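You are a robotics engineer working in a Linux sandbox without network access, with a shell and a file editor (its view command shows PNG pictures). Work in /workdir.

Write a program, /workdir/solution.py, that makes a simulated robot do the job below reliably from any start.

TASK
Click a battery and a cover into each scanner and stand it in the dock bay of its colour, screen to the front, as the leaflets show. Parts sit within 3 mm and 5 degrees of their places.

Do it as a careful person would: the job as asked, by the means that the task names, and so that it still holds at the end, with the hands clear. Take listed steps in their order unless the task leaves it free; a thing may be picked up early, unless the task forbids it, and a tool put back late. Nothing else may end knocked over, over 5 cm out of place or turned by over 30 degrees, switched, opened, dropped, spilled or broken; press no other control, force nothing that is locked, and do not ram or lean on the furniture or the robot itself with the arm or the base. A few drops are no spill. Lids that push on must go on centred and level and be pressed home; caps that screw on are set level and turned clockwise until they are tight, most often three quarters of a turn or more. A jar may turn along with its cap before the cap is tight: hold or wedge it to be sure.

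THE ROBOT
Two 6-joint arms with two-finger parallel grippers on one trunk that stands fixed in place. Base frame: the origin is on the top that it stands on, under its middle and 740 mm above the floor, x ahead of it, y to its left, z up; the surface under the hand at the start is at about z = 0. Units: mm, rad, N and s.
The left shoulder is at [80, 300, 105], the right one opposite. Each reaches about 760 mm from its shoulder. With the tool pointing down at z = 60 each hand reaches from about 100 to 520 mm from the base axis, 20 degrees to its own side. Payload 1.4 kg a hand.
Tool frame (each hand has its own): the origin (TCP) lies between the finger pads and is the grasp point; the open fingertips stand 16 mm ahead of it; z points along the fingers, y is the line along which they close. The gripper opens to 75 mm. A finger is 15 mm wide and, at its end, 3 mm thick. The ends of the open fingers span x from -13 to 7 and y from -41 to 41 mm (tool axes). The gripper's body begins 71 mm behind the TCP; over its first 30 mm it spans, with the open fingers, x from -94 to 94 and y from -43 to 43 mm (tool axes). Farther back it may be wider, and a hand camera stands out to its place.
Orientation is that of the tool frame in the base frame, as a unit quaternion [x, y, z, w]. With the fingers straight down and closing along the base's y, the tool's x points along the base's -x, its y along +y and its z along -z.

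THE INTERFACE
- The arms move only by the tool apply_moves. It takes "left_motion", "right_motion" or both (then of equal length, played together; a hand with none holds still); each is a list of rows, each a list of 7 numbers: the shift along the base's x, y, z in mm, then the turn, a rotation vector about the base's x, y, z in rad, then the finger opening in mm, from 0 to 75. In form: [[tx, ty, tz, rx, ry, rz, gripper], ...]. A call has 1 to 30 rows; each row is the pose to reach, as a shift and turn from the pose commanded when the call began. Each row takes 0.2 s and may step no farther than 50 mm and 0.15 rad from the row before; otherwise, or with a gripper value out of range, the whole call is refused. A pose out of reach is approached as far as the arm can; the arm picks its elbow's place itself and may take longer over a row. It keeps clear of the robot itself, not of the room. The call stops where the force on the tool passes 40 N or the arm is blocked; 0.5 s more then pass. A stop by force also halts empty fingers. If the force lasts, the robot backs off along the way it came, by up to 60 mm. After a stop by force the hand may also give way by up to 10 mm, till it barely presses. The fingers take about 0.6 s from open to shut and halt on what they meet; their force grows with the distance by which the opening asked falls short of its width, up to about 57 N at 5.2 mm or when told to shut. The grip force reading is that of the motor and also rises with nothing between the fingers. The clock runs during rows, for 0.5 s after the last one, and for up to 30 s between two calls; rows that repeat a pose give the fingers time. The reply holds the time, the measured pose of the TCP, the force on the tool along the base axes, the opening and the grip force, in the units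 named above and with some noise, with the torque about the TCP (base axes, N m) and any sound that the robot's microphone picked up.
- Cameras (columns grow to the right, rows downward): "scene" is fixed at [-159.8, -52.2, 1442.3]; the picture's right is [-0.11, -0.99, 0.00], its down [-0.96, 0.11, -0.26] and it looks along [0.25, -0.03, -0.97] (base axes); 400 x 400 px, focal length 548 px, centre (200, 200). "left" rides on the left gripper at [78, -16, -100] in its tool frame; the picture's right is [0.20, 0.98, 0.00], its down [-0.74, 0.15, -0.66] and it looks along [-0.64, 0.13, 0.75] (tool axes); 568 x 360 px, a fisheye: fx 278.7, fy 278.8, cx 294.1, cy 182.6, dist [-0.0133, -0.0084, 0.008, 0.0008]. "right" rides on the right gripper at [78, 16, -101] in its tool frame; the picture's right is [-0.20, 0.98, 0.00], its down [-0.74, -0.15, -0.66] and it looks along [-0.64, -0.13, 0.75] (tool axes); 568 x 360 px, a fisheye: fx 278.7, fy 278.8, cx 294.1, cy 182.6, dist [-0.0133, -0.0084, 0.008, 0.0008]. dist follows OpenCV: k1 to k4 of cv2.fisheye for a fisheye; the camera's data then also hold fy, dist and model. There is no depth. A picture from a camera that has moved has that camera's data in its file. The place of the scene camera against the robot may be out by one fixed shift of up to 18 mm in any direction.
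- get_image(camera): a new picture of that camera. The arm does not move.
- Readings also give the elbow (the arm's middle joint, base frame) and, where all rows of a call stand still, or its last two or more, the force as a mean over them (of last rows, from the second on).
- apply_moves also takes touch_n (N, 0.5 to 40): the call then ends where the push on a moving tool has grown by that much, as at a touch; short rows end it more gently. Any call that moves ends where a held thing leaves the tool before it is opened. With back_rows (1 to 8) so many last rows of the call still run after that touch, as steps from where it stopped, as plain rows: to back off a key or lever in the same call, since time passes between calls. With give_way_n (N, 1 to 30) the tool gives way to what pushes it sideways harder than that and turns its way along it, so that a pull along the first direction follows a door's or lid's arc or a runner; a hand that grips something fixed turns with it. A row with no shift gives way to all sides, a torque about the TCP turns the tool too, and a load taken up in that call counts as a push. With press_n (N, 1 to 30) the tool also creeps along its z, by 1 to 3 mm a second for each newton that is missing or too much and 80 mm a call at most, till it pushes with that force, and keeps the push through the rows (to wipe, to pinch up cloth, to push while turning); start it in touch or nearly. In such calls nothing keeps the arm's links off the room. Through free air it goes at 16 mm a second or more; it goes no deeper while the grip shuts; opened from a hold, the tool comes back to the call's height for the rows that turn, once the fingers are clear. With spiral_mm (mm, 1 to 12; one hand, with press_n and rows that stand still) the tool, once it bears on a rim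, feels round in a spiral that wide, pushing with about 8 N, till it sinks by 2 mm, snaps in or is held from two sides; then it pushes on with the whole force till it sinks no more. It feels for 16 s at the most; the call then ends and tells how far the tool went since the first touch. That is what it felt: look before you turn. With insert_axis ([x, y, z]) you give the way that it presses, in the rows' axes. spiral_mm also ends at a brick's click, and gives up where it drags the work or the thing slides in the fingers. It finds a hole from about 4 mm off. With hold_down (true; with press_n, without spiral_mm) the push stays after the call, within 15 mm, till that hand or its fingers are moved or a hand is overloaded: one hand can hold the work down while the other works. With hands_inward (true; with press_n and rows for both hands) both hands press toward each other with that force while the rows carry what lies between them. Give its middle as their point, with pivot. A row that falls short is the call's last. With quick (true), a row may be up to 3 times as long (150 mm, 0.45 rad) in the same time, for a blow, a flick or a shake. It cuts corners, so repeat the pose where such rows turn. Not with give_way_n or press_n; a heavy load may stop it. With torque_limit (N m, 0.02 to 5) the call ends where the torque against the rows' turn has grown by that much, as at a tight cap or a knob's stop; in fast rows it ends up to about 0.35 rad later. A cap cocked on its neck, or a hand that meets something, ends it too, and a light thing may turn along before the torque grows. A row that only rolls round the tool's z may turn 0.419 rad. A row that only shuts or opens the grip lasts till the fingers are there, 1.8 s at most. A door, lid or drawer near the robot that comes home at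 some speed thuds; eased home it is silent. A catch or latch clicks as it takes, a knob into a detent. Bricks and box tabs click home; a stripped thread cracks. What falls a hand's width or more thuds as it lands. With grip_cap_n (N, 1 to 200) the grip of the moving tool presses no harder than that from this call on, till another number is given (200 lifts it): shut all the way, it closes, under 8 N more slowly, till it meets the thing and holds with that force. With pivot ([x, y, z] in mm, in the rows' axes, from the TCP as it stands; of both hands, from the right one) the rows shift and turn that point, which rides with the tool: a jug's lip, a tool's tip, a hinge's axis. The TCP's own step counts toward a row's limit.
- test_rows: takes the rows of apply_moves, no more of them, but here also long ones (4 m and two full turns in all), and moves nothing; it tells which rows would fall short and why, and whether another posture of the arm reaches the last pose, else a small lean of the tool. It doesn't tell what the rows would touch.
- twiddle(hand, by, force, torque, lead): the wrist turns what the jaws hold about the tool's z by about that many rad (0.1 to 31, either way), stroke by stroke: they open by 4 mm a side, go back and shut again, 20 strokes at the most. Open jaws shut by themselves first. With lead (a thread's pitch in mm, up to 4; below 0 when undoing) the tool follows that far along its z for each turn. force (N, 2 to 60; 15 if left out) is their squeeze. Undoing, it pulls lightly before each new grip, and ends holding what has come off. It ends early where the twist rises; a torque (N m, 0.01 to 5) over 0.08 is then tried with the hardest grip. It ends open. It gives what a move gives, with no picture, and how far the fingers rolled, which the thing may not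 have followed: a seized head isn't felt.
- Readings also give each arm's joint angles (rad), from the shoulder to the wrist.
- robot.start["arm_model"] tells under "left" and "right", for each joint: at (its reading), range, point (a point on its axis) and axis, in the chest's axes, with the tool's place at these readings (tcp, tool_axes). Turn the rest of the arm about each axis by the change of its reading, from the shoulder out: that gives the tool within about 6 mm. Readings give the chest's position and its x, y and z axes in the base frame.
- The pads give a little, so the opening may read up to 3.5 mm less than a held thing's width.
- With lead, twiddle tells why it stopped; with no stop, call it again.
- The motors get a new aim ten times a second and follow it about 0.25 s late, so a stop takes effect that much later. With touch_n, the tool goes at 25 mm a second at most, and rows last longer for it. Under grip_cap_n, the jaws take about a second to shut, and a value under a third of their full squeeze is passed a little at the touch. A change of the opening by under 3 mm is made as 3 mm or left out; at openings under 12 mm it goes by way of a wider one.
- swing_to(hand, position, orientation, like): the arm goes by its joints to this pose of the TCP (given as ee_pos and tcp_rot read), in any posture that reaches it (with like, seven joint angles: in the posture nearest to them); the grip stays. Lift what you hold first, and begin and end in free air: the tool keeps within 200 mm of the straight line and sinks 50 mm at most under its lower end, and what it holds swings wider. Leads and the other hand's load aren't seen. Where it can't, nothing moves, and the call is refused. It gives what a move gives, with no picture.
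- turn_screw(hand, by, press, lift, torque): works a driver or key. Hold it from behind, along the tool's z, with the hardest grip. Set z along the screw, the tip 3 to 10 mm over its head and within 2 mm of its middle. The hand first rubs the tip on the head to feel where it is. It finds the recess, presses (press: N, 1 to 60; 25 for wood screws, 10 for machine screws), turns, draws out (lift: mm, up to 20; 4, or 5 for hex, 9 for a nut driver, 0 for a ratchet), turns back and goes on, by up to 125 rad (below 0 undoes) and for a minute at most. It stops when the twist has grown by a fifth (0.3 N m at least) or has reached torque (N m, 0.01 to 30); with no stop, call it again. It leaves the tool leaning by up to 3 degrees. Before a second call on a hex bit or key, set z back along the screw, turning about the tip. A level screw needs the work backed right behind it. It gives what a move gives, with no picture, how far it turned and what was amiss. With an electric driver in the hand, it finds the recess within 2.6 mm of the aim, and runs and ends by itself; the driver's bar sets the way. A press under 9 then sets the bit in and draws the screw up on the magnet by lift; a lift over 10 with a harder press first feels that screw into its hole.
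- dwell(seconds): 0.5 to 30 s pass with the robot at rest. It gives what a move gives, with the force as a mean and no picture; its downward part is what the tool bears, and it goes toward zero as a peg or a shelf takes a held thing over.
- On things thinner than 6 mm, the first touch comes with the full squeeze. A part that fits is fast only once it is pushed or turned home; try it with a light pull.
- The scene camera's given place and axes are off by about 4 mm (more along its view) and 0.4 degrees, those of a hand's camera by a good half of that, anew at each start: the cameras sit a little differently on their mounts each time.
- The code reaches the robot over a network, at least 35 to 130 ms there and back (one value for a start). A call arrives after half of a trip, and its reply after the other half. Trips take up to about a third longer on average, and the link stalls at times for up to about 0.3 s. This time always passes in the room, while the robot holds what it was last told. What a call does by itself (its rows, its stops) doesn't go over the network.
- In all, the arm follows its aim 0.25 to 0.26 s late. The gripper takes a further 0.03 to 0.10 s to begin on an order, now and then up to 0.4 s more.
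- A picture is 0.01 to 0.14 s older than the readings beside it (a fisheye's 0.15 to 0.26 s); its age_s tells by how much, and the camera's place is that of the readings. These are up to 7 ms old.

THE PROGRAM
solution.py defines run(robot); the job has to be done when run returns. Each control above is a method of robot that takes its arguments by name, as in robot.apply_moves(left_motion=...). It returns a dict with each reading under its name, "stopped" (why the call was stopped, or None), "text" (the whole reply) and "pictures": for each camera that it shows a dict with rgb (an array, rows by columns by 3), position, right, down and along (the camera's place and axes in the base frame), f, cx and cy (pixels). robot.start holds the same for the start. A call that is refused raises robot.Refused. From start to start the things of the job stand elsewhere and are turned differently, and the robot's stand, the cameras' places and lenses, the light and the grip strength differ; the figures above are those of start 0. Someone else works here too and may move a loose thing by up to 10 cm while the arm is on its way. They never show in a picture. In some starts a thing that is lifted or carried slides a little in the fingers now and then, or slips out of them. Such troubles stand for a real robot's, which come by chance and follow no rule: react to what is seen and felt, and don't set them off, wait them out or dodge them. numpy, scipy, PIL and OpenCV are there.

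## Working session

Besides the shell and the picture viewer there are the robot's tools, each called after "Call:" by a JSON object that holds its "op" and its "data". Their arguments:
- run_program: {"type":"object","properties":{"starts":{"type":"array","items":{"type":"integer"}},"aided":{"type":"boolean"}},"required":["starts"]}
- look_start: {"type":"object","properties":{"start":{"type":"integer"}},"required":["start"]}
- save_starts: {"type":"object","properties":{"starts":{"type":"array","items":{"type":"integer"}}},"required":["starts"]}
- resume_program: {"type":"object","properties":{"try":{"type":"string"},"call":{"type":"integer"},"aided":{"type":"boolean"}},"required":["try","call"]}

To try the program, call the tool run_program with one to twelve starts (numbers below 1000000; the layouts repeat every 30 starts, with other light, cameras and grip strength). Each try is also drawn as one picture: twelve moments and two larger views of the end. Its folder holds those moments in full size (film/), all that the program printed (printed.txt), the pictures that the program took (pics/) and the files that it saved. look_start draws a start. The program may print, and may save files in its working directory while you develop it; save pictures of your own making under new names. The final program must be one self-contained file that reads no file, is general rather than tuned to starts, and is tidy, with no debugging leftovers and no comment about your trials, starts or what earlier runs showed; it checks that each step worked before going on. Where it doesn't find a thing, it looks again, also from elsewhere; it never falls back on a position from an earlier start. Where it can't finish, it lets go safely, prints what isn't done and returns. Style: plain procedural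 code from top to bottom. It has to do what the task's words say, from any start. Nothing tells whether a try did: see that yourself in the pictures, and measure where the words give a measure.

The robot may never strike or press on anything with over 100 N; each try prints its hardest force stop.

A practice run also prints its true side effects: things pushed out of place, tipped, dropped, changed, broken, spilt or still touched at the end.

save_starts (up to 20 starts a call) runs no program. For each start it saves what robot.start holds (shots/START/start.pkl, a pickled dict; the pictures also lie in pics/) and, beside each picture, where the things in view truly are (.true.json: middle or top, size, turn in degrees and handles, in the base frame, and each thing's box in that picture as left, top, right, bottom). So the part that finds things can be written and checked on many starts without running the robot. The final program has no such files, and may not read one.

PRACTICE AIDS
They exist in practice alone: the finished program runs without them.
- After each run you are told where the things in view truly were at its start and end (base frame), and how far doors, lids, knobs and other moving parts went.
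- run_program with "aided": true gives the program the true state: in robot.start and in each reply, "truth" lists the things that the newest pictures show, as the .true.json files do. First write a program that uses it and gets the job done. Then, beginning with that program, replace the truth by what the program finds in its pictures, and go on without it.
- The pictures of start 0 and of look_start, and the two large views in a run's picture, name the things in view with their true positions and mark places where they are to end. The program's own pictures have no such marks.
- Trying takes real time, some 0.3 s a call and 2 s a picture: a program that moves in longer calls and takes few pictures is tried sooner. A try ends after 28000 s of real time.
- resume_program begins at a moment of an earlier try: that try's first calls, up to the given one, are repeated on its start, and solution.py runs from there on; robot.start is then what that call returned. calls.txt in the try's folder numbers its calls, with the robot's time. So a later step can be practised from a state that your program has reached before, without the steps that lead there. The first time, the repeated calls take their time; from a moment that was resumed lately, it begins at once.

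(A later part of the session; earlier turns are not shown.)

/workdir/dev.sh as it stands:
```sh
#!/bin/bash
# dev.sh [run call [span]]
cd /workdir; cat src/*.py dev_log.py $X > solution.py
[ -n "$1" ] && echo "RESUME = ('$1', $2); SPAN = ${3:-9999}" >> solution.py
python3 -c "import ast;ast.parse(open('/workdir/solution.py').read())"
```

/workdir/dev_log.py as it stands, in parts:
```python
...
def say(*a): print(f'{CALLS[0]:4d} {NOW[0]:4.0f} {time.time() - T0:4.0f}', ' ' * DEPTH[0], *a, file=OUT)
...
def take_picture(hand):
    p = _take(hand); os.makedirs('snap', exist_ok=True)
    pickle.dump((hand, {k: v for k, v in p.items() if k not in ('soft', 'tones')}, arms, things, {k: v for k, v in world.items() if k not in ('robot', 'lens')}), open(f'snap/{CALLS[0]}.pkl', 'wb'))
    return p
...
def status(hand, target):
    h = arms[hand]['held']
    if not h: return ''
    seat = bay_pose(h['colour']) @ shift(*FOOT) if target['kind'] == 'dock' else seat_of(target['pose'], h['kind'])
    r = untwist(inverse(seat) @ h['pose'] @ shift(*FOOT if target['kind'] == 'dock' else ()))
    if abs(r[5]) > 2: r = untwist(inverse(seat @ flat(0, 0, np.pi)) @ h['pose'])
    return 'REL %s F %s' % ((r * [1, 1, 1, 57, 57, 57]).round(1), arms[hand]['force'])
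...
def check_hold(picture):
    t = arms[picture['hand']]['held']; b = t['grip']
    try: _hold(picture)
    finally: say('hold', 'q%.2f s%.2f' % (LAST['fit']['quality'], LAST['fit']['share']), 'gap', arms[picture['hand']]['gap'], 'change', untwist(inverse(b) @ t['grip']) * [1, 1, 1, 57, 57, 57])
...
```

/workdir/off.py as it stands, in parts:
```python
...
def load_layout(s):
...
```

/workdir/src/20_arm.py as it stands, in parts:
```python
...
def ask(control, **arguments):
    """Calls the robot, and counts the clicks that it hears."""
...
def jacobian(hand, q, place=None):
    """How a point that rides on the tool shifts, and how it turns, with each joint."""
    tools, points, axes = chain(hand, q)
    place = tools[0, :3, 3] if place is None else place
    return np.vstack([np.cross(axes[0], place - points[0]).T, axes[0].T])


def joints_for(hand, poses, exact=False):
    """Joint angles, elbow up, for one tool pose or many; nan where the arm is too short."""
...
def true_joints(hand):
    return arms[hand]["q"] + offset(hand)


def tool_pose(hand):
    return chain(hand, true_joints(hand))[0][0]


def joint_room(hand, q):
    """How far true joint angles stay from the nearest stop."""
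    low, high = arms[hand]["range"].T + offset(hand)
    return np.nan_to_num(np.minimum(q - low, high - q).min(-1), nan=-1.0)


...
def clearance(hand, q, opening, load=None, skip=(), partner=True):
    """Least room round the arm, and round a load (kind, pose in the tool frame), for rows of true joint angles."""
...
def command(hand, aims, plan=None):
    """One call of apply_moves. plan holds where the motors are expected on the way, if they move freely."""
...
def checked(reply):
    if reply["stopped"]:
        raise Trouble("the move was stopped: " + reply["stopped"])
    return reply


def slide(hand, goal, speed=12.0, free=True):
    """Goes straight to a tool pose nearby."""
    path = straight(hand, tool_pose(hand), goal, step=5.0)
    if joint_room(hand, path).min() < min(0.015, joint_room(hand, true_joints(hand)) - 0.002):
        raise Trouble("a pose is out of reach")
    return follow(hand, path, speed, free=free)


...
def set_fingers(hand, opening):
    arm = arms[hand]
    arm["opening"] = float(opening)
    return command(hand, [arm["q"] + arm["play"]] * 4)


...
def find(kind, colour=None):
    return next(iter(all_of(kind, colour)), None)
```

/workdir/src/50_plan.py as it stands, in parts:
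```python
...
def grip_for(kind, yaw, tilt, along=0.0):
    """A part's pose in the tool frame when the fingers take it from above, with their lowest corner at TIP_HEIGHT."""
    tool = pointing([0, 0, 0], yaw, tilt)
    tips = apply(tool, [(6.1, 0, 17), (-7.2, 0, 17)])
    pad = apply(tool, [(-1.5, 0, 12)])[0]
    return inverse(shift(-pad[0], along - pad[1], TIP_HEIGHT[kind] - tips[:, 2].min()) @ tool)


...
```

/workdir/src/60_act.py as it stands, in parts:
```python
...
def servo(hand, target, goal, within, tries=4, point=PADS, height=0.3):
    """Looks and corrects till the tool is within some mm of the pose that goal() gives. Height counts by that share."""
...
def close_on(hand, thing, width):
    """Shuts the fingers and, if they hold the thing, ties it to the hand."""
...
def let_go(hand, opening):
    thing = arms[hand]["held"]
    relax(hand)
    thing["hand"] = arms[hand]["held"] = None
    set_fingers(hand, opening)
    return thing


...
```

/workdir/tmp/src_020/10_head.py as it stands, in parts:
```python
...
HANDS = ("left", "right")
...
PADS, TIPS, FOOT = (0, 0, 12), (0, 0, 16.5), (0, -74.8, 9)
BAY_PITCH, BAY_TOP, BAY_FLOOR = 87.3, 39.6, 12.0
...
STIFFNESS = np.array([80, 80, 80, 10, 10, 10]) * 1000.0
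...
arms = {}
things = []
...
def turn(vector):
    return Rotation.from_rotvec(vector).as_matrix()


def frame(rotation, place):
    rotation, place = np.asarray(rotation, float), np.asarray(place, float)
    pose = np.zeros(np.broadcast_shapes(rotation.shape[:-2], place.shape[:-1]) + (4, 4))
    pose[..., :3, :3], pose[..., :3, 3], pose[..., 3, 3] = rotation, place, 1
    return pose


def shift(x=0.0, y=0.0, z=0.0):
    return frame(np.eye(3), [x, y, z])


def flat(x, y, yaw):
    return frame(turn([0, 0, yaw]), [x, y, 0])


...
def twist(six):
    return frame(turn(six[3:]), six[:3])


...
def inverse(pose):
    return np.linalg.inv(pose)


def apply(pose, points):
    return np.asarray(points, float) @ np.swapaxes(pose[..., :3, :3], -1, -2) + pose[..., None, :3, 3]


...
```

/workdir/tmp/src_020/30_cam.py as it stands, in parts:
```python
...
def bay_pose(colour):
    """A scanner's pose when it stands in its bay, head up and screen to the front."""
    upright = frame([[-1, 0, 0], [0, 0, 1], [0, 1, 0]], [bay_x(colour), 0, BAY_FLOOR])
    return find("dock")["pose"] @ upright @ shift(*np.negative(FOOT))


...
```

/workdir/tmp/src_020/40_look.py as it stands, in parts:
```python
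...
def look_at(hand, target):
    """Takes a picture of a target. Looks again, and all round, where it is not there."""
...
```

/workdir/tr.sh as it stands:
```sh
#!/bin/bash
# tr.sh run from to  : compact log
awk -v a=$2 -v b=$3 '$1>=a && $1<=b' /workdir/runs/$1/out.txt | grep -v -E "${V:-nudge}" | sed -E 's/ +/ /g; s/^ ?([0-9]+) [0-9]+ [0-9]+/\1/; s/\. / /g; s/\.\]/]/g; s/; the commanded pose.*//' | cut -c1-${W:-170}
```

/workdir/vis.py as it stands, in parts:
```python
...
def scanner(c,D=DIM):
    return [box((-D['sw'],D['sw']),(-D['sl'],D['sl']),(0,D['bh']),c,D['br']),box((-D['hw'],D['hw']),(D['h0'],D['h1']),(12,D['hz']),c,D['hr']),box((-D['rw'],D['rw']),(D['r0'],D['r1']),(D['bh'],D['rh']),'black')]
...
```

View /workdir/tmp/a.png

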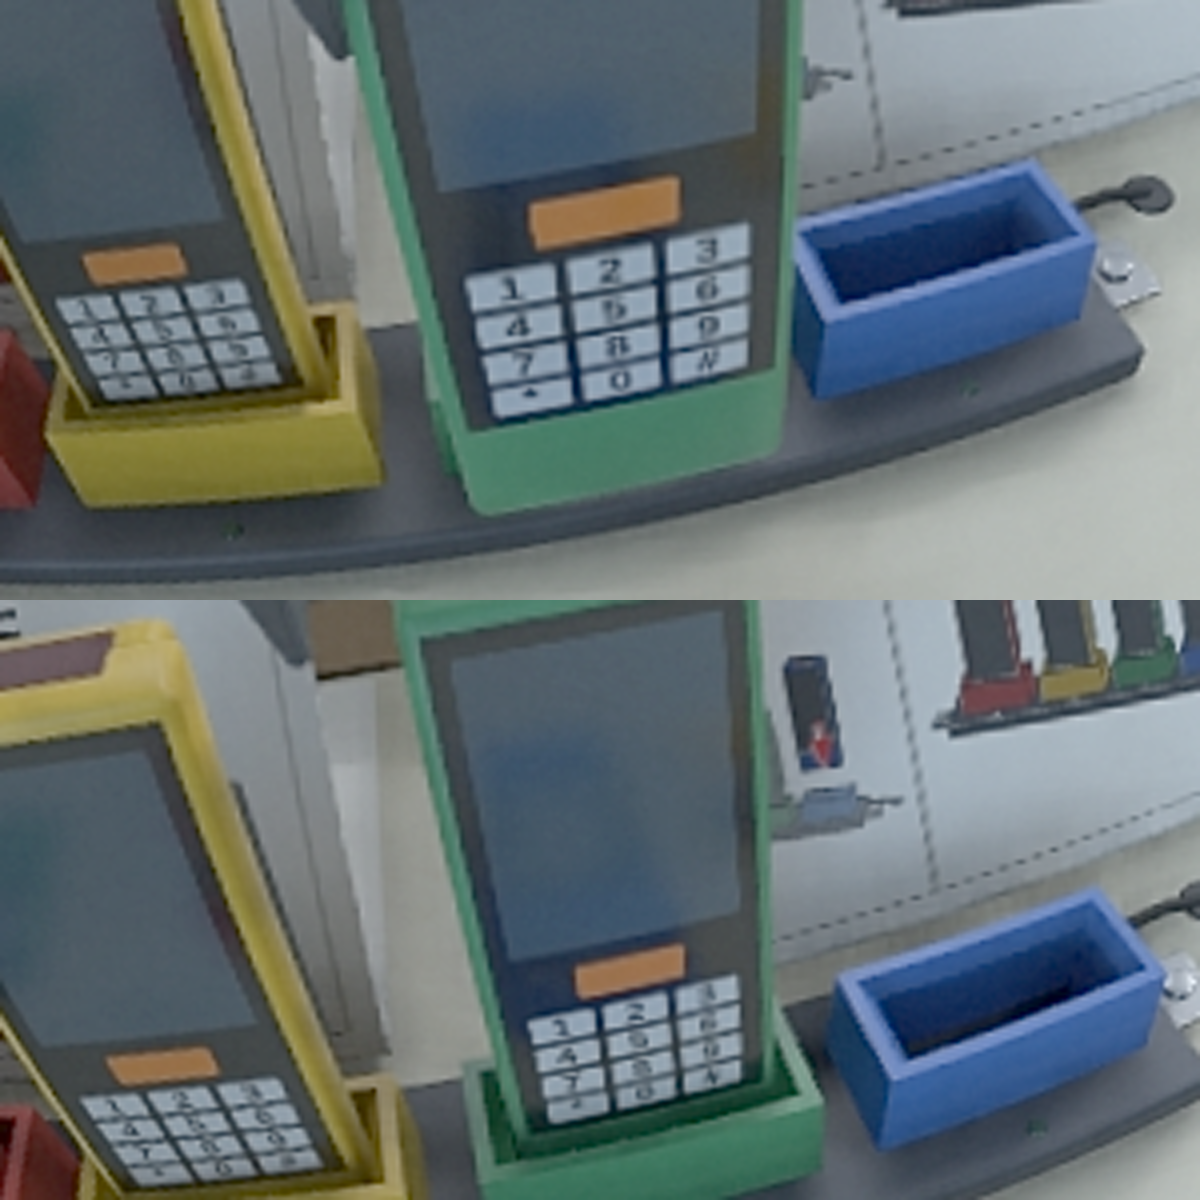

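```bash
cd /workdir && cat > dev_x.py <<'E'

def tr(scanner):
    p = scanner['pose'][:2, 3]
    t = min([t for t in LAST['truth'] if t['name'] == 'parcel scanner'], key=lambda t: np.hypot(*(np.array(t['centre'][:2]) - p)))
    return '%s/%s' % (t['centre'][0], t['tilt'])
def work():
    hand = next(h for h in HANDS if arms[h]['held']); scanner = arms[hand]['held']
    dock, depth = find("dock"), BAY_TOP - BAY_FLOOR
    def above(height, back=0.0, lean=0.0):
        bent = shift(*FOOT) @ twist([0, 0, back, -lean, 0, 0]) @ shift(*np.negative(FOOT))
        return shift(z=height) @ bay_pose(scanner["colour"]) @ bent @ inverse(scanner["grip"])
    foot = apply(scanner["grip"], [FOOT])[0]
    servo(hand, dock, lambda: above(depth + 6), 1.3, point=foot)
    checked(slide(hand, above(depth - 8), 6.0, free=False))
    for name, back, lean, h, slow in [('a', 0, 0, -3, 0), ('b', 2, 0.02, -1, 0), ('c', 0, 0, -3, 1), ('d', 2, .02, -1, 1), ('e', 0, 0.02, 0, 0), ('f', 0, 0.02, 0, 1)] * 3:
        for height in (8, h):
            checked(slide(hand, above(height, back, lean), 6.0, free=False)); look_at(hand, dock)
        o = [name, status(hand, dock), tr(scanner)]; before = tool_pose(hand)
        if slow:
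            arm = arms[hand]
            for cap in (12, 4, 1):
                r = ask('apply_moves', **{hand + '_motion': [[0, 0, 0, 0, 0, 0, 0]] * 3}, grip_cap_n=cap)
            take_picture(hand); o += [r[hand + '_finger_force'], r[hand + '_finger_gap'], tr(scanner)]
        let_go(hand, 67); take_picture(hand); o += [tr(scanner), (tool_pose(hand) - before)[:3, 3]]
        ask('dwell', seconds=4); take_picture(hand); o += [tr(scanner)]
        if slow: ask('apply_moves', **{hand + '_motion': [[0, 0, 0, 0, 0, 0, 67]]}, grip_cap_n=200)
        say('EXP', *o)
        scanner['pose'] = bay_pose(scanner['colour']) @ shift(*FOOT) @ twist([0, 0, 0, 0.03, 0, 0]) @ shift(*np.negative(FOOT))
        close_on(hand, scanner, 56); scanner['taken as'] = scanner['grip'] @ twist([0, 0, 0, .1, 0, 0]); check_hold(take_picture(hand))
        checked(slide(hand, above(16), 6.0))
E
X=dev_x.py ./dev.sh 020_start45 582
```

```text
(no output)
```

Call:
{"op": "resume_program", "data": {"try": "020_start45", "call": 582, "aided": true}}

```text
start 45: the program ran to its end; ended at 779 s after 104 calls; force stops 0; side effects: none; picture: runs/022_start45/film.png
truly, at the start (base frame, mm): parcel scanner middle [227.0, 29.0, 14.0], turned -101.0 degrees; parcel scanner middle [227.0, -141.0, 14.0], turned -84.0 degrees; parcel scanner middle [266.0, 136.0, 14.0], turned -83.0 degrees; parcel scanner middle [245.0, -60.0, 14.0], turned -88.0 degrees; scanner battery middle [93.0, 136.0, 9.0], turned 22.0 degrees; battery cover middle [202.0, -261.0, 7.0], turned 134.0 degrees; scanner battery middle [212.0, 342.0, 9.0], turned -80.0 degrees; battery cover middle [211.0, -361.0, 7.0], turned -83.0 degrees; scanner battery middle [271.0, 248.0, 9.0], turned 83.0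 degrees; battery cover middle [350.0, -246.0, 7.0], turned -112.0 degrees; scanner battery middle [364.0, 321.0, 9.0], turned -73.0 degrees; battery cover middle [379.0, -377.0, 7.0], turned -108.0 degrees; leaflet middle [557.0, -254.0, 133.0], turned -89.0 degrees; leaflet middle [558.0, 209.0, 133.0], turned -91.0 degrees; trial parcel middle [745.0, 298.0, 25.0], turned 98.0 degrees; trial parcel middle [745.0, -352.0, 23.0], turned 83.0 degrees
truly, at the end (base frame, mm): parcel scanner middle [410.0, 119.0, 87.0], turned 91.0 degrees; parcel scanner middle [410.0, 32.0, 87.0], turned 92.0 degrees; parcel scanner middle [413.0, -55.0, 87.0], turned 90.0 degrees; parcel scanner middle [245.0, -60.0, 14.0], turned -88.0 degrees; scanner battery middle [93.0, 136.0, 9.0], turned 22.0 degrees; battery cover middle [202.0, -261.0, 7.0], turned 134.0 degrees; battery cover middle [421.0, 119.0, 87.0], turned -89.0 degrees; battery cover middle [421.0, 32.0, 87.0], turned -88.0 degrees; battery cover middle [424.0, -55.0, 87.0], turned -90.0 degrees; leaflet middle [557.0, -254.0, 133.0], turned -89.0 degrees; leaflet middle [558.0, 209.0, 133.0], turned -91.0 degrees
```

```bash
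cd /workdir && grep -E 'EXP|TROUBLE|Error|line' runs/022_start45/out.txt | sed -E 's/ +/ /g; s/^ ?([0-9]+) [0-9]+ [0-9]+/\1/' | cut -c1-200
```

```text
607 EXP a REL [-0.8 -0.2 -0.7 -0.2 0.1 0.1] F [2.7 2.5 2.5] 409.0/90 415.0/94 [2.97 2.18 0.2 ] 415.0/94
618 EXP b REL [-0.2 -0.3 -1.6 -0.9 0.1 0.1] F [1. 2.7 3.9] 408.0/88 415.0/94 [ 5.75 -0.2 2.05] 415.0/94
634 EXP c REL [-0.3 -0.3 -0.9 0. 0.1 0. ] F [0.6 1.7 3.8] 409.0/89 5.1 56.0 411.0/91 411.0/90 [ 4.5 -0.67 0.57] 410.0/90
653 EXP d REL [-0.7 4.7 -0.1 -1.5 0.7 -0.2] F [-3. -2.6 -5.4] 408.0/88 4.8 56.0 409.0/89 415.0/94 [4.35 2.78 4.92] 415.0/94
665 EXP e REL [-0.3 1.8 -2.1 -0.9 0.7 -0.3] F [ 0.9 3.3 -0.3] 408.0/88 415.0/94 [ 8.92 1.39 11.23] 415.0/94
684 EXP f REL [ 0.3 2.5 -1.6 0. 0.7 -0.5] F [ 1.5 3.1 -2.5] 409.0/89 4.7 56.0 409.0/89 413.0/92 [ 4.2 -0.88 14.84] 413.0/92
686 TROUBLE the fingers missed the scanner
 File "solution.py", line 1845, in run
 File "solution.py", line 1843, in resume
 File "solution.py", line 1877, in work
 File "solution.py", line 1767, in g
 File "solution.py", line 1403, in close_on
```

```bash
cd /workdir && python3 - <<'E'
s=open('/workdir/dev_x.py').read()
i=s.index("    for name, back")
s=s[:i]+'''    arm = arms[hand]; grip = scanner['grip']
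    for back, W in [(0, 2.3), (1.5, 2.3), (0, 3.3), (1.5, 3.3), (3, 2.3), (1.5, 1.5)] * 2:
        for height in (8, -3):
            checked(slide(hand, above(height, back), 6.0, free=False)); look_at(hand, dock)
        o = [back, W, status(hand, dock), tr(scanner), (arm['play'] * 1000).round()]
        step = -jacobian(hand, true_joints(hand), apply(scanner['pose'], [[0, 0, 13]])[0])[2] * W / STIFFNESS
        command(hand, [arm['q'] + step] * 3); look_at(hand, dock); o += ['|', status(hand, dock), tr(scanner)]; before = tool_pose(hand)
        scanner['hand'] = arm['held'] = None; set_fingers(hand, 67); take_picture(hand); o += ['|', tr(scanner), (tool_pose(hand) - before)[:3, 3]]
        say('EXP', *o)
        slide(hand, before); look_at(hand, dock)
        scanner['pose'] = bay_pose(scanner['colour']) @ shift(*FOOT) @ twist([0, 0, 0, 0.03, 0, 0]) @ shift(*np.negative(FOOT))
        close_on(hand, scanner, 56); scanner['taken as'] = scanner['grip'] @ twist([0, 0, 0, .1, 0, 0]); check_hold(take_picture(hand))
        checked(slide(hand, above(20), 6.0)); checked(slide(hand, above(22), 6.0))
'''
open('/workdir/dev_x.py','w').write(s)
E
X=dev_x.py ./dev.sh 020_start45 582
```

```text
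(no output)
```

Call:
{"op": "resume_program", "data": {"try": "020_start45", "call": 582, "aided": true}}

```text
start 45: the program ran to its end; ended at 710 s after 52 calls; force stops 0; side effects: none; picture: runs/023_start45/film.png
truly, at the start (base frame, mm): parcel scanner middle [227.0, 29.0, 14.0], turned -101.0 degrees; parcel scanner middle [227.0, -141.0, 14.0], turned -84.0 degrees; parcel scanner middle [266.0, 136.0, 14.0], turned -83.0 degrees; parcel scanner middle [245.0, -60.0, 14.0], turned -88.0 degrees; scanner battery middle [93.0, 136.0, 9.0], turned 22.0 degrees; battery cover middle [202.0, -261.0, 7.0], turned 134.0 degrees; scanner battery middle [212.0, 342.0, 9.0], turned -80.0 degrees; battery cover middle [211.0, -361.0, 7.0], turned -83.0 degrees; scanner battery middle [271.0, 248.0, 9.0], turned 83.0 degrees; battery cover middle [350.0, -246.0, 7.0], turned -112.0 degrees; scanner battery middle [364.0, 321.0, 9.0], turned -73.0 degrees; battery cover middle [379.0, -377.0, 7.0], turned -108.0 degrees; leaflet middle [557.0, -254.0, 133.0], turned -89.0 degrees; leaflet middle [558.0, 209.0, 133.0], turned -91.0 degrees; trial parcel middle [745.0, 298.0, 25.0], turned 98.0 degrees; trial parcel middle [745.0, -352.0, 23.0], turned 83.0 degrees
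truly, at the end (base frame, mm): parcel scanner middle [410.0, 119.0, 87.0], turned 91.0 degrees; parcel scanner middle [410.0, 32.0, 87.0], turned 92.0 degrees; parcel scanner middle [410.0, -56.0, 87.0], turned 90.0 degrees; parcel scanner middle [245.0, -60.0, 14.0], turned -88.0 degrees; scanner battery middle [93.0, 136.0, 9.0], turned 22.0 degrees; battery cover middle [202.0, -261.0, 7.0], turned 134.0 degrees; battery cover middle [421.0, 119.0, 87.0], turned -89.0 degrees; battery cover middle [421.0, 32.0, 87.0], turned -88.0 degrees; battery cover middle [421.0, -56.0, 87.0], turned -90.0 degrees; leaflet middle [557.0, -254.0, 133.0], turned -89.0 degrees; leaflet middle [558.0, 209.0, 133.0], turned -91.0 degrees
```

```bash
cd /workdir && grep -E 'EXP|TROUBLE|Error' runs/023_start45/out.txt | sed -E 's/ +/ /g; s/^ ?([0-9]+) [0-9]+ [0-9]+/\1/; s/\. / /g' | cut -c1-220
```

```text
599 EXP 0 2.3 REL [-0.8 -0.2 -0.8 -0.2 -0.1 0 ] F [2.5 1.9 0.1] 409.0/90 [ -6 -5 10 -15 -16 -16.] | REL [-0.8 -0.2 -0.8 -0.2 -0.1 0 ] F [1.3 0.7 1 ] 409.0/90 | 409.0/90 [-0.03 0.06 -0.01]
615 EXP 1.5 2.3 REL [-0.8 4.8 -6 0.4 0.1 0.3] F [-1.8 2.3 5.6] 402.0/83 [-12 36 20 -42 13 -21.] | REL [-0.7 5.2 -6.3 0.5 0.1 0.3] F [ 2.4 1.8 -0.3] 402.0/83 | 415.0/94 [ 0.13 -0.15 -0.05]
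629 EXP 0 3.3 REL [-0.4 -0.4 -0.5 0.1 0.3 0.1] F [-0.2 1.3 2.6] 410.0/90 [ -5 25 11 -10 3 -6.] | REL [-0.3 -0.3 -0.6 0.2 0.3 0.1] F [1.5 2.9 1.6] 410.0/90 | 411.0/90 [ 0.26 -0.14 0.03]
634 TROUBLE the fingers missed the scanner
```

```bash
cd /workdir && W=190 ./tr.sh 023_start45 599 640 | grep -v -E 'truth|File|EXP' | sed -E 's/look dock\[[^]]*\]//' | cut -c1-150; tail -8 runs/023_start45/calls.txt | cut -c1-250
```

```text
601  q0.87 s0.65 change [ 0.09 -0.23 -0.25 -0.04 -0 0.01] 
601 close_on right greenscanner[400 -57] 56
603 hold q0.60 s0.69 gap 55.6 change [ 0.19 -0.77 -1.45 6.11 0.04 -0.28]
608 hold q0.64 s0.72 gap 55.6 change [ 0.07 -1.24 1 -0.64 0.02 -0 ]
608  q0.79 s0.53 change [ 2.51 2.69 0.15 0.24 -0.21 -0.26] REL [-1 7.5 -6.1 0.4 0.4 -0.2] F [0.7 4.1 1.5]
611 hold q0.65 s0.70 gap 55.6 change [-0.01 0.08 -0.09 0.09 0 0.02]
611  q0.80 s0.58 change [ 1 0.79 -1.03 -0 -0.13 -0.06] REL [-0.8 4.8 -6 0.4 0.1 0.3] F [-1.8 2.3 5.6]
613 hold q0.64 s0.70 gap 55.6 change [ 0 0.08 -0.06 0.04 0 -0 ]
613  q0.78 s0.58 change [-0.72 -0.17 0.29 -0.03 0.15 -0 ] REL [-0.7 5.2 -6.3 0.5 0.1 0.3] F [ 2.4 1.8 -0.3]
617  q0.78 s0.58 change [ 0.11 0.13 -0.02 -0.01 0.02 -0.02] 
617 close_on right greenscanner[400 -57] 56
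619 hold q0.98 s0.73 gap 54.0 change [ 0.21 1.03 1.73 3.4 -0.01 0.2 ]
623 hold q0.98 s0.75 gap 54.0 change [ 0.01 0.08 -0.09 0.06 0.01 0.03]
623  q0.83 s0.59 change [ 0.93 1.66 0.91 0.23 -0.06 -0.11] REL [-0.7 8.4 -2.2 0.1 -0.1 0.2] F [ 1.2 2.8 -1.4]
625 hold q0.94 s0.73 gap 54.0 change [ 0 -0.15 -0.48 0.51 -0.05 0.02]
625  q0.84 s0.61 change [-0.47 0.04 -0.53 -0.03 0.06 0.04] REL [-0.4 -0.4 -0.5 0.1 0.3 0.1] F [-0.2 1.3 2.6]
627 hold q0.94 s0.73 gap 54.0 change [ 0.01 -0.01 -0.08 0.04 0 -0.01]
627  q0.84 s0.61 change [ 0.02 0.06 -0.05 0 0.01 0 ] REL [-0.3 -0.3 -0.6 0.2 0.3 0.1] F [1.5 2.9 1.6]
632  q0.83 s0.61 change [-0.9 -0.15 0.12 0.01 0.1 0.1 ] 
632 close_on right greenscanner[400 -57] 56
634 TROUBLE the fingers missed the scanner
634 END
627 701.6 s get_image
628 703.4 s apply_moves
629 703.6 s get_image
630 704.4 s apply_moves
631 705.6 s apply_moves
632 705.8 s get_image
633 707.7 s apply_moves
634 709.5 s apply_moves
```

```bash
cd /workdir
python3 - <<'E'
exec(open('/workdir/off.py').read())
load_layout(0); things[:]=[t for t in things if t['kind']=='dock']
def fg(slant,along): return inverse(frame(turn([slant,0,0])@turn([0,0,-np.pi/2]),[0,along,9])@shift(z=-8))
print(arms['left']['range'])
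for s in (45,35,24,12,0,-12,-24):
  for tt in (0,24,-24):
    g=fg(np.radians(s),30); b=grip_for('scanner',np.pi/2,np.radians(tt),-14); best=[]
    for tilt in range(50,121,10):
      for x in (235,280):
        for h in (135,165,195):
            shown=flat(x,0,0)@frame(turn([np.radians(tilt),0,0]),[0,0,h])
            ql=joints_for('left',(shown@inverse(g))[None]); qr=joints_for('right',np.array([shown@inverse(b),shown@inverse(b)@shift(z=-60)]))
            jr=min(joint_room('left',ql).min(),joint_room('right',qr).min())
            if jr>0:
                c=min(clearance('left',ql,56,partner=False).min(),clearance('right',qr,75,partner=False).min())
                if c>35: best.append((round(jr,2),tilt,x,h,round(c)))
    print(s,tt,sorted(best)[::-1][:3])
E
```

```text
[[-2.58  3.02]
 [-1.54  2.06]
 [ 0.03  3.05]
 [-1.54  1.54]
 [ 0.03  3.11]
 [-2.06  2.06]]
45 0 [(np.float64(0.67), 60, 235, 195, 78), (np.float64(0.67), 60, 235, 165, 79), (np.float64(0.57), 60, 280, 195, 107)]
45 24 [(np.float64(0.41), 50, 235, 195, 76), (np.float64(0.41), 50, 235, 165, 80), (np.float64(0.36), 50, 280, 195, 106)]
45 -24 [(np.float64(0.75), 80, 235, 165, 102), (np.float64(0.75), 80, 235, 135, 102), (np.float64(0.71), 80, 280, 165, 128)]
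35 0 [(np.float64(0.58), 60, 235, 195, 76), (np.float64(0.5), 70, 235, 195, 78), (np.float64(0.5), 70, 235, 165, 79)]
35 24 [(np.float64(0.37), 50, 235, 195, 86), (np.float64(0.36), 50, 280, 195, 117), (np.float64(0.36), 50, 280, 165, 90)]
35 -24 [(np.float64(0.75), 80, 235, 165, 88), (np.float64(0.75), 80, 235, 135, 89), (np.float64(0.71), 80, 280, 165, 117)]
24 0 [(np.float64(0.5), 70, 235, 195, 76), (np.float64(0.46), 70, 235, 165, 82), (np.float64(0.46), 60, 280, 195, 119)]
24 24 [(np.float64(0.26), 60, 235, 195, 88), (np.float64(0.26), 60, 235, 165, 74), (np.float64(0.21), 60, 280, 195, 104)]
24 -24 [(np.float64(0.66), 80, 235, 165, 80), (np.float64(0.64), 80, 235, 195, 78), (np.float64(0.59), 80, 280, 195, 107)]
12 0 [(np.float64(0.42), 70, 280, 195, 117), (np.float64(0.35), 70, 235, 195, 92), (np.float64(0.34), 80, 235, 195, 78)]
12 24 [(np.float64(0.16), 70, 280, 195, 78), (np.float64(0.15), 70, 235, 195, 78), (np.float64(0.08), 70, 235, 165, 48)]
12 -24 [(np.float64(0.58), 90, 235, 195, 78), (np.float64(0.58), 90, 235, 165, 81), (np.float64(0.53), 90, 280, 195, 107)]
0 0 [(np.float64(0.33), 80, 235, 195, 98), (np.float64(0.29), 80, 280, 195, 107), (np.float64(0.25), 90, 235, 195, 81)]
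0 24 []
0 -24 [(np.float64(0.51), 90, 280, 195, 111), (np.float64(0.51), 90, 280, 165, 100), (np.float64(0.5), 90, 235, 195, 81)]
-12 0 [(np.float64(0.25), 90, 235, 195, 85), (np.float64(0.19), 90, 280, 195, 85), (np.float64(0.1), 90, 235, 165, 55)]
-12 24 []
-12 -24 [(np.float64(0.42), 100, 235, 195, 84), (np.float64(0.37), 100, 235, 165, 82), (np.float64(0.36), 100, 280, 195, 112)]
-24 0 []
-24 24 []
-24 -24 [(np.float64(0.3), 110, 235, 195, 90), (np.float64(0.26), 110, 235, 165, 60), (np.float64(0.24), 110, 280, 195, 90)]
```

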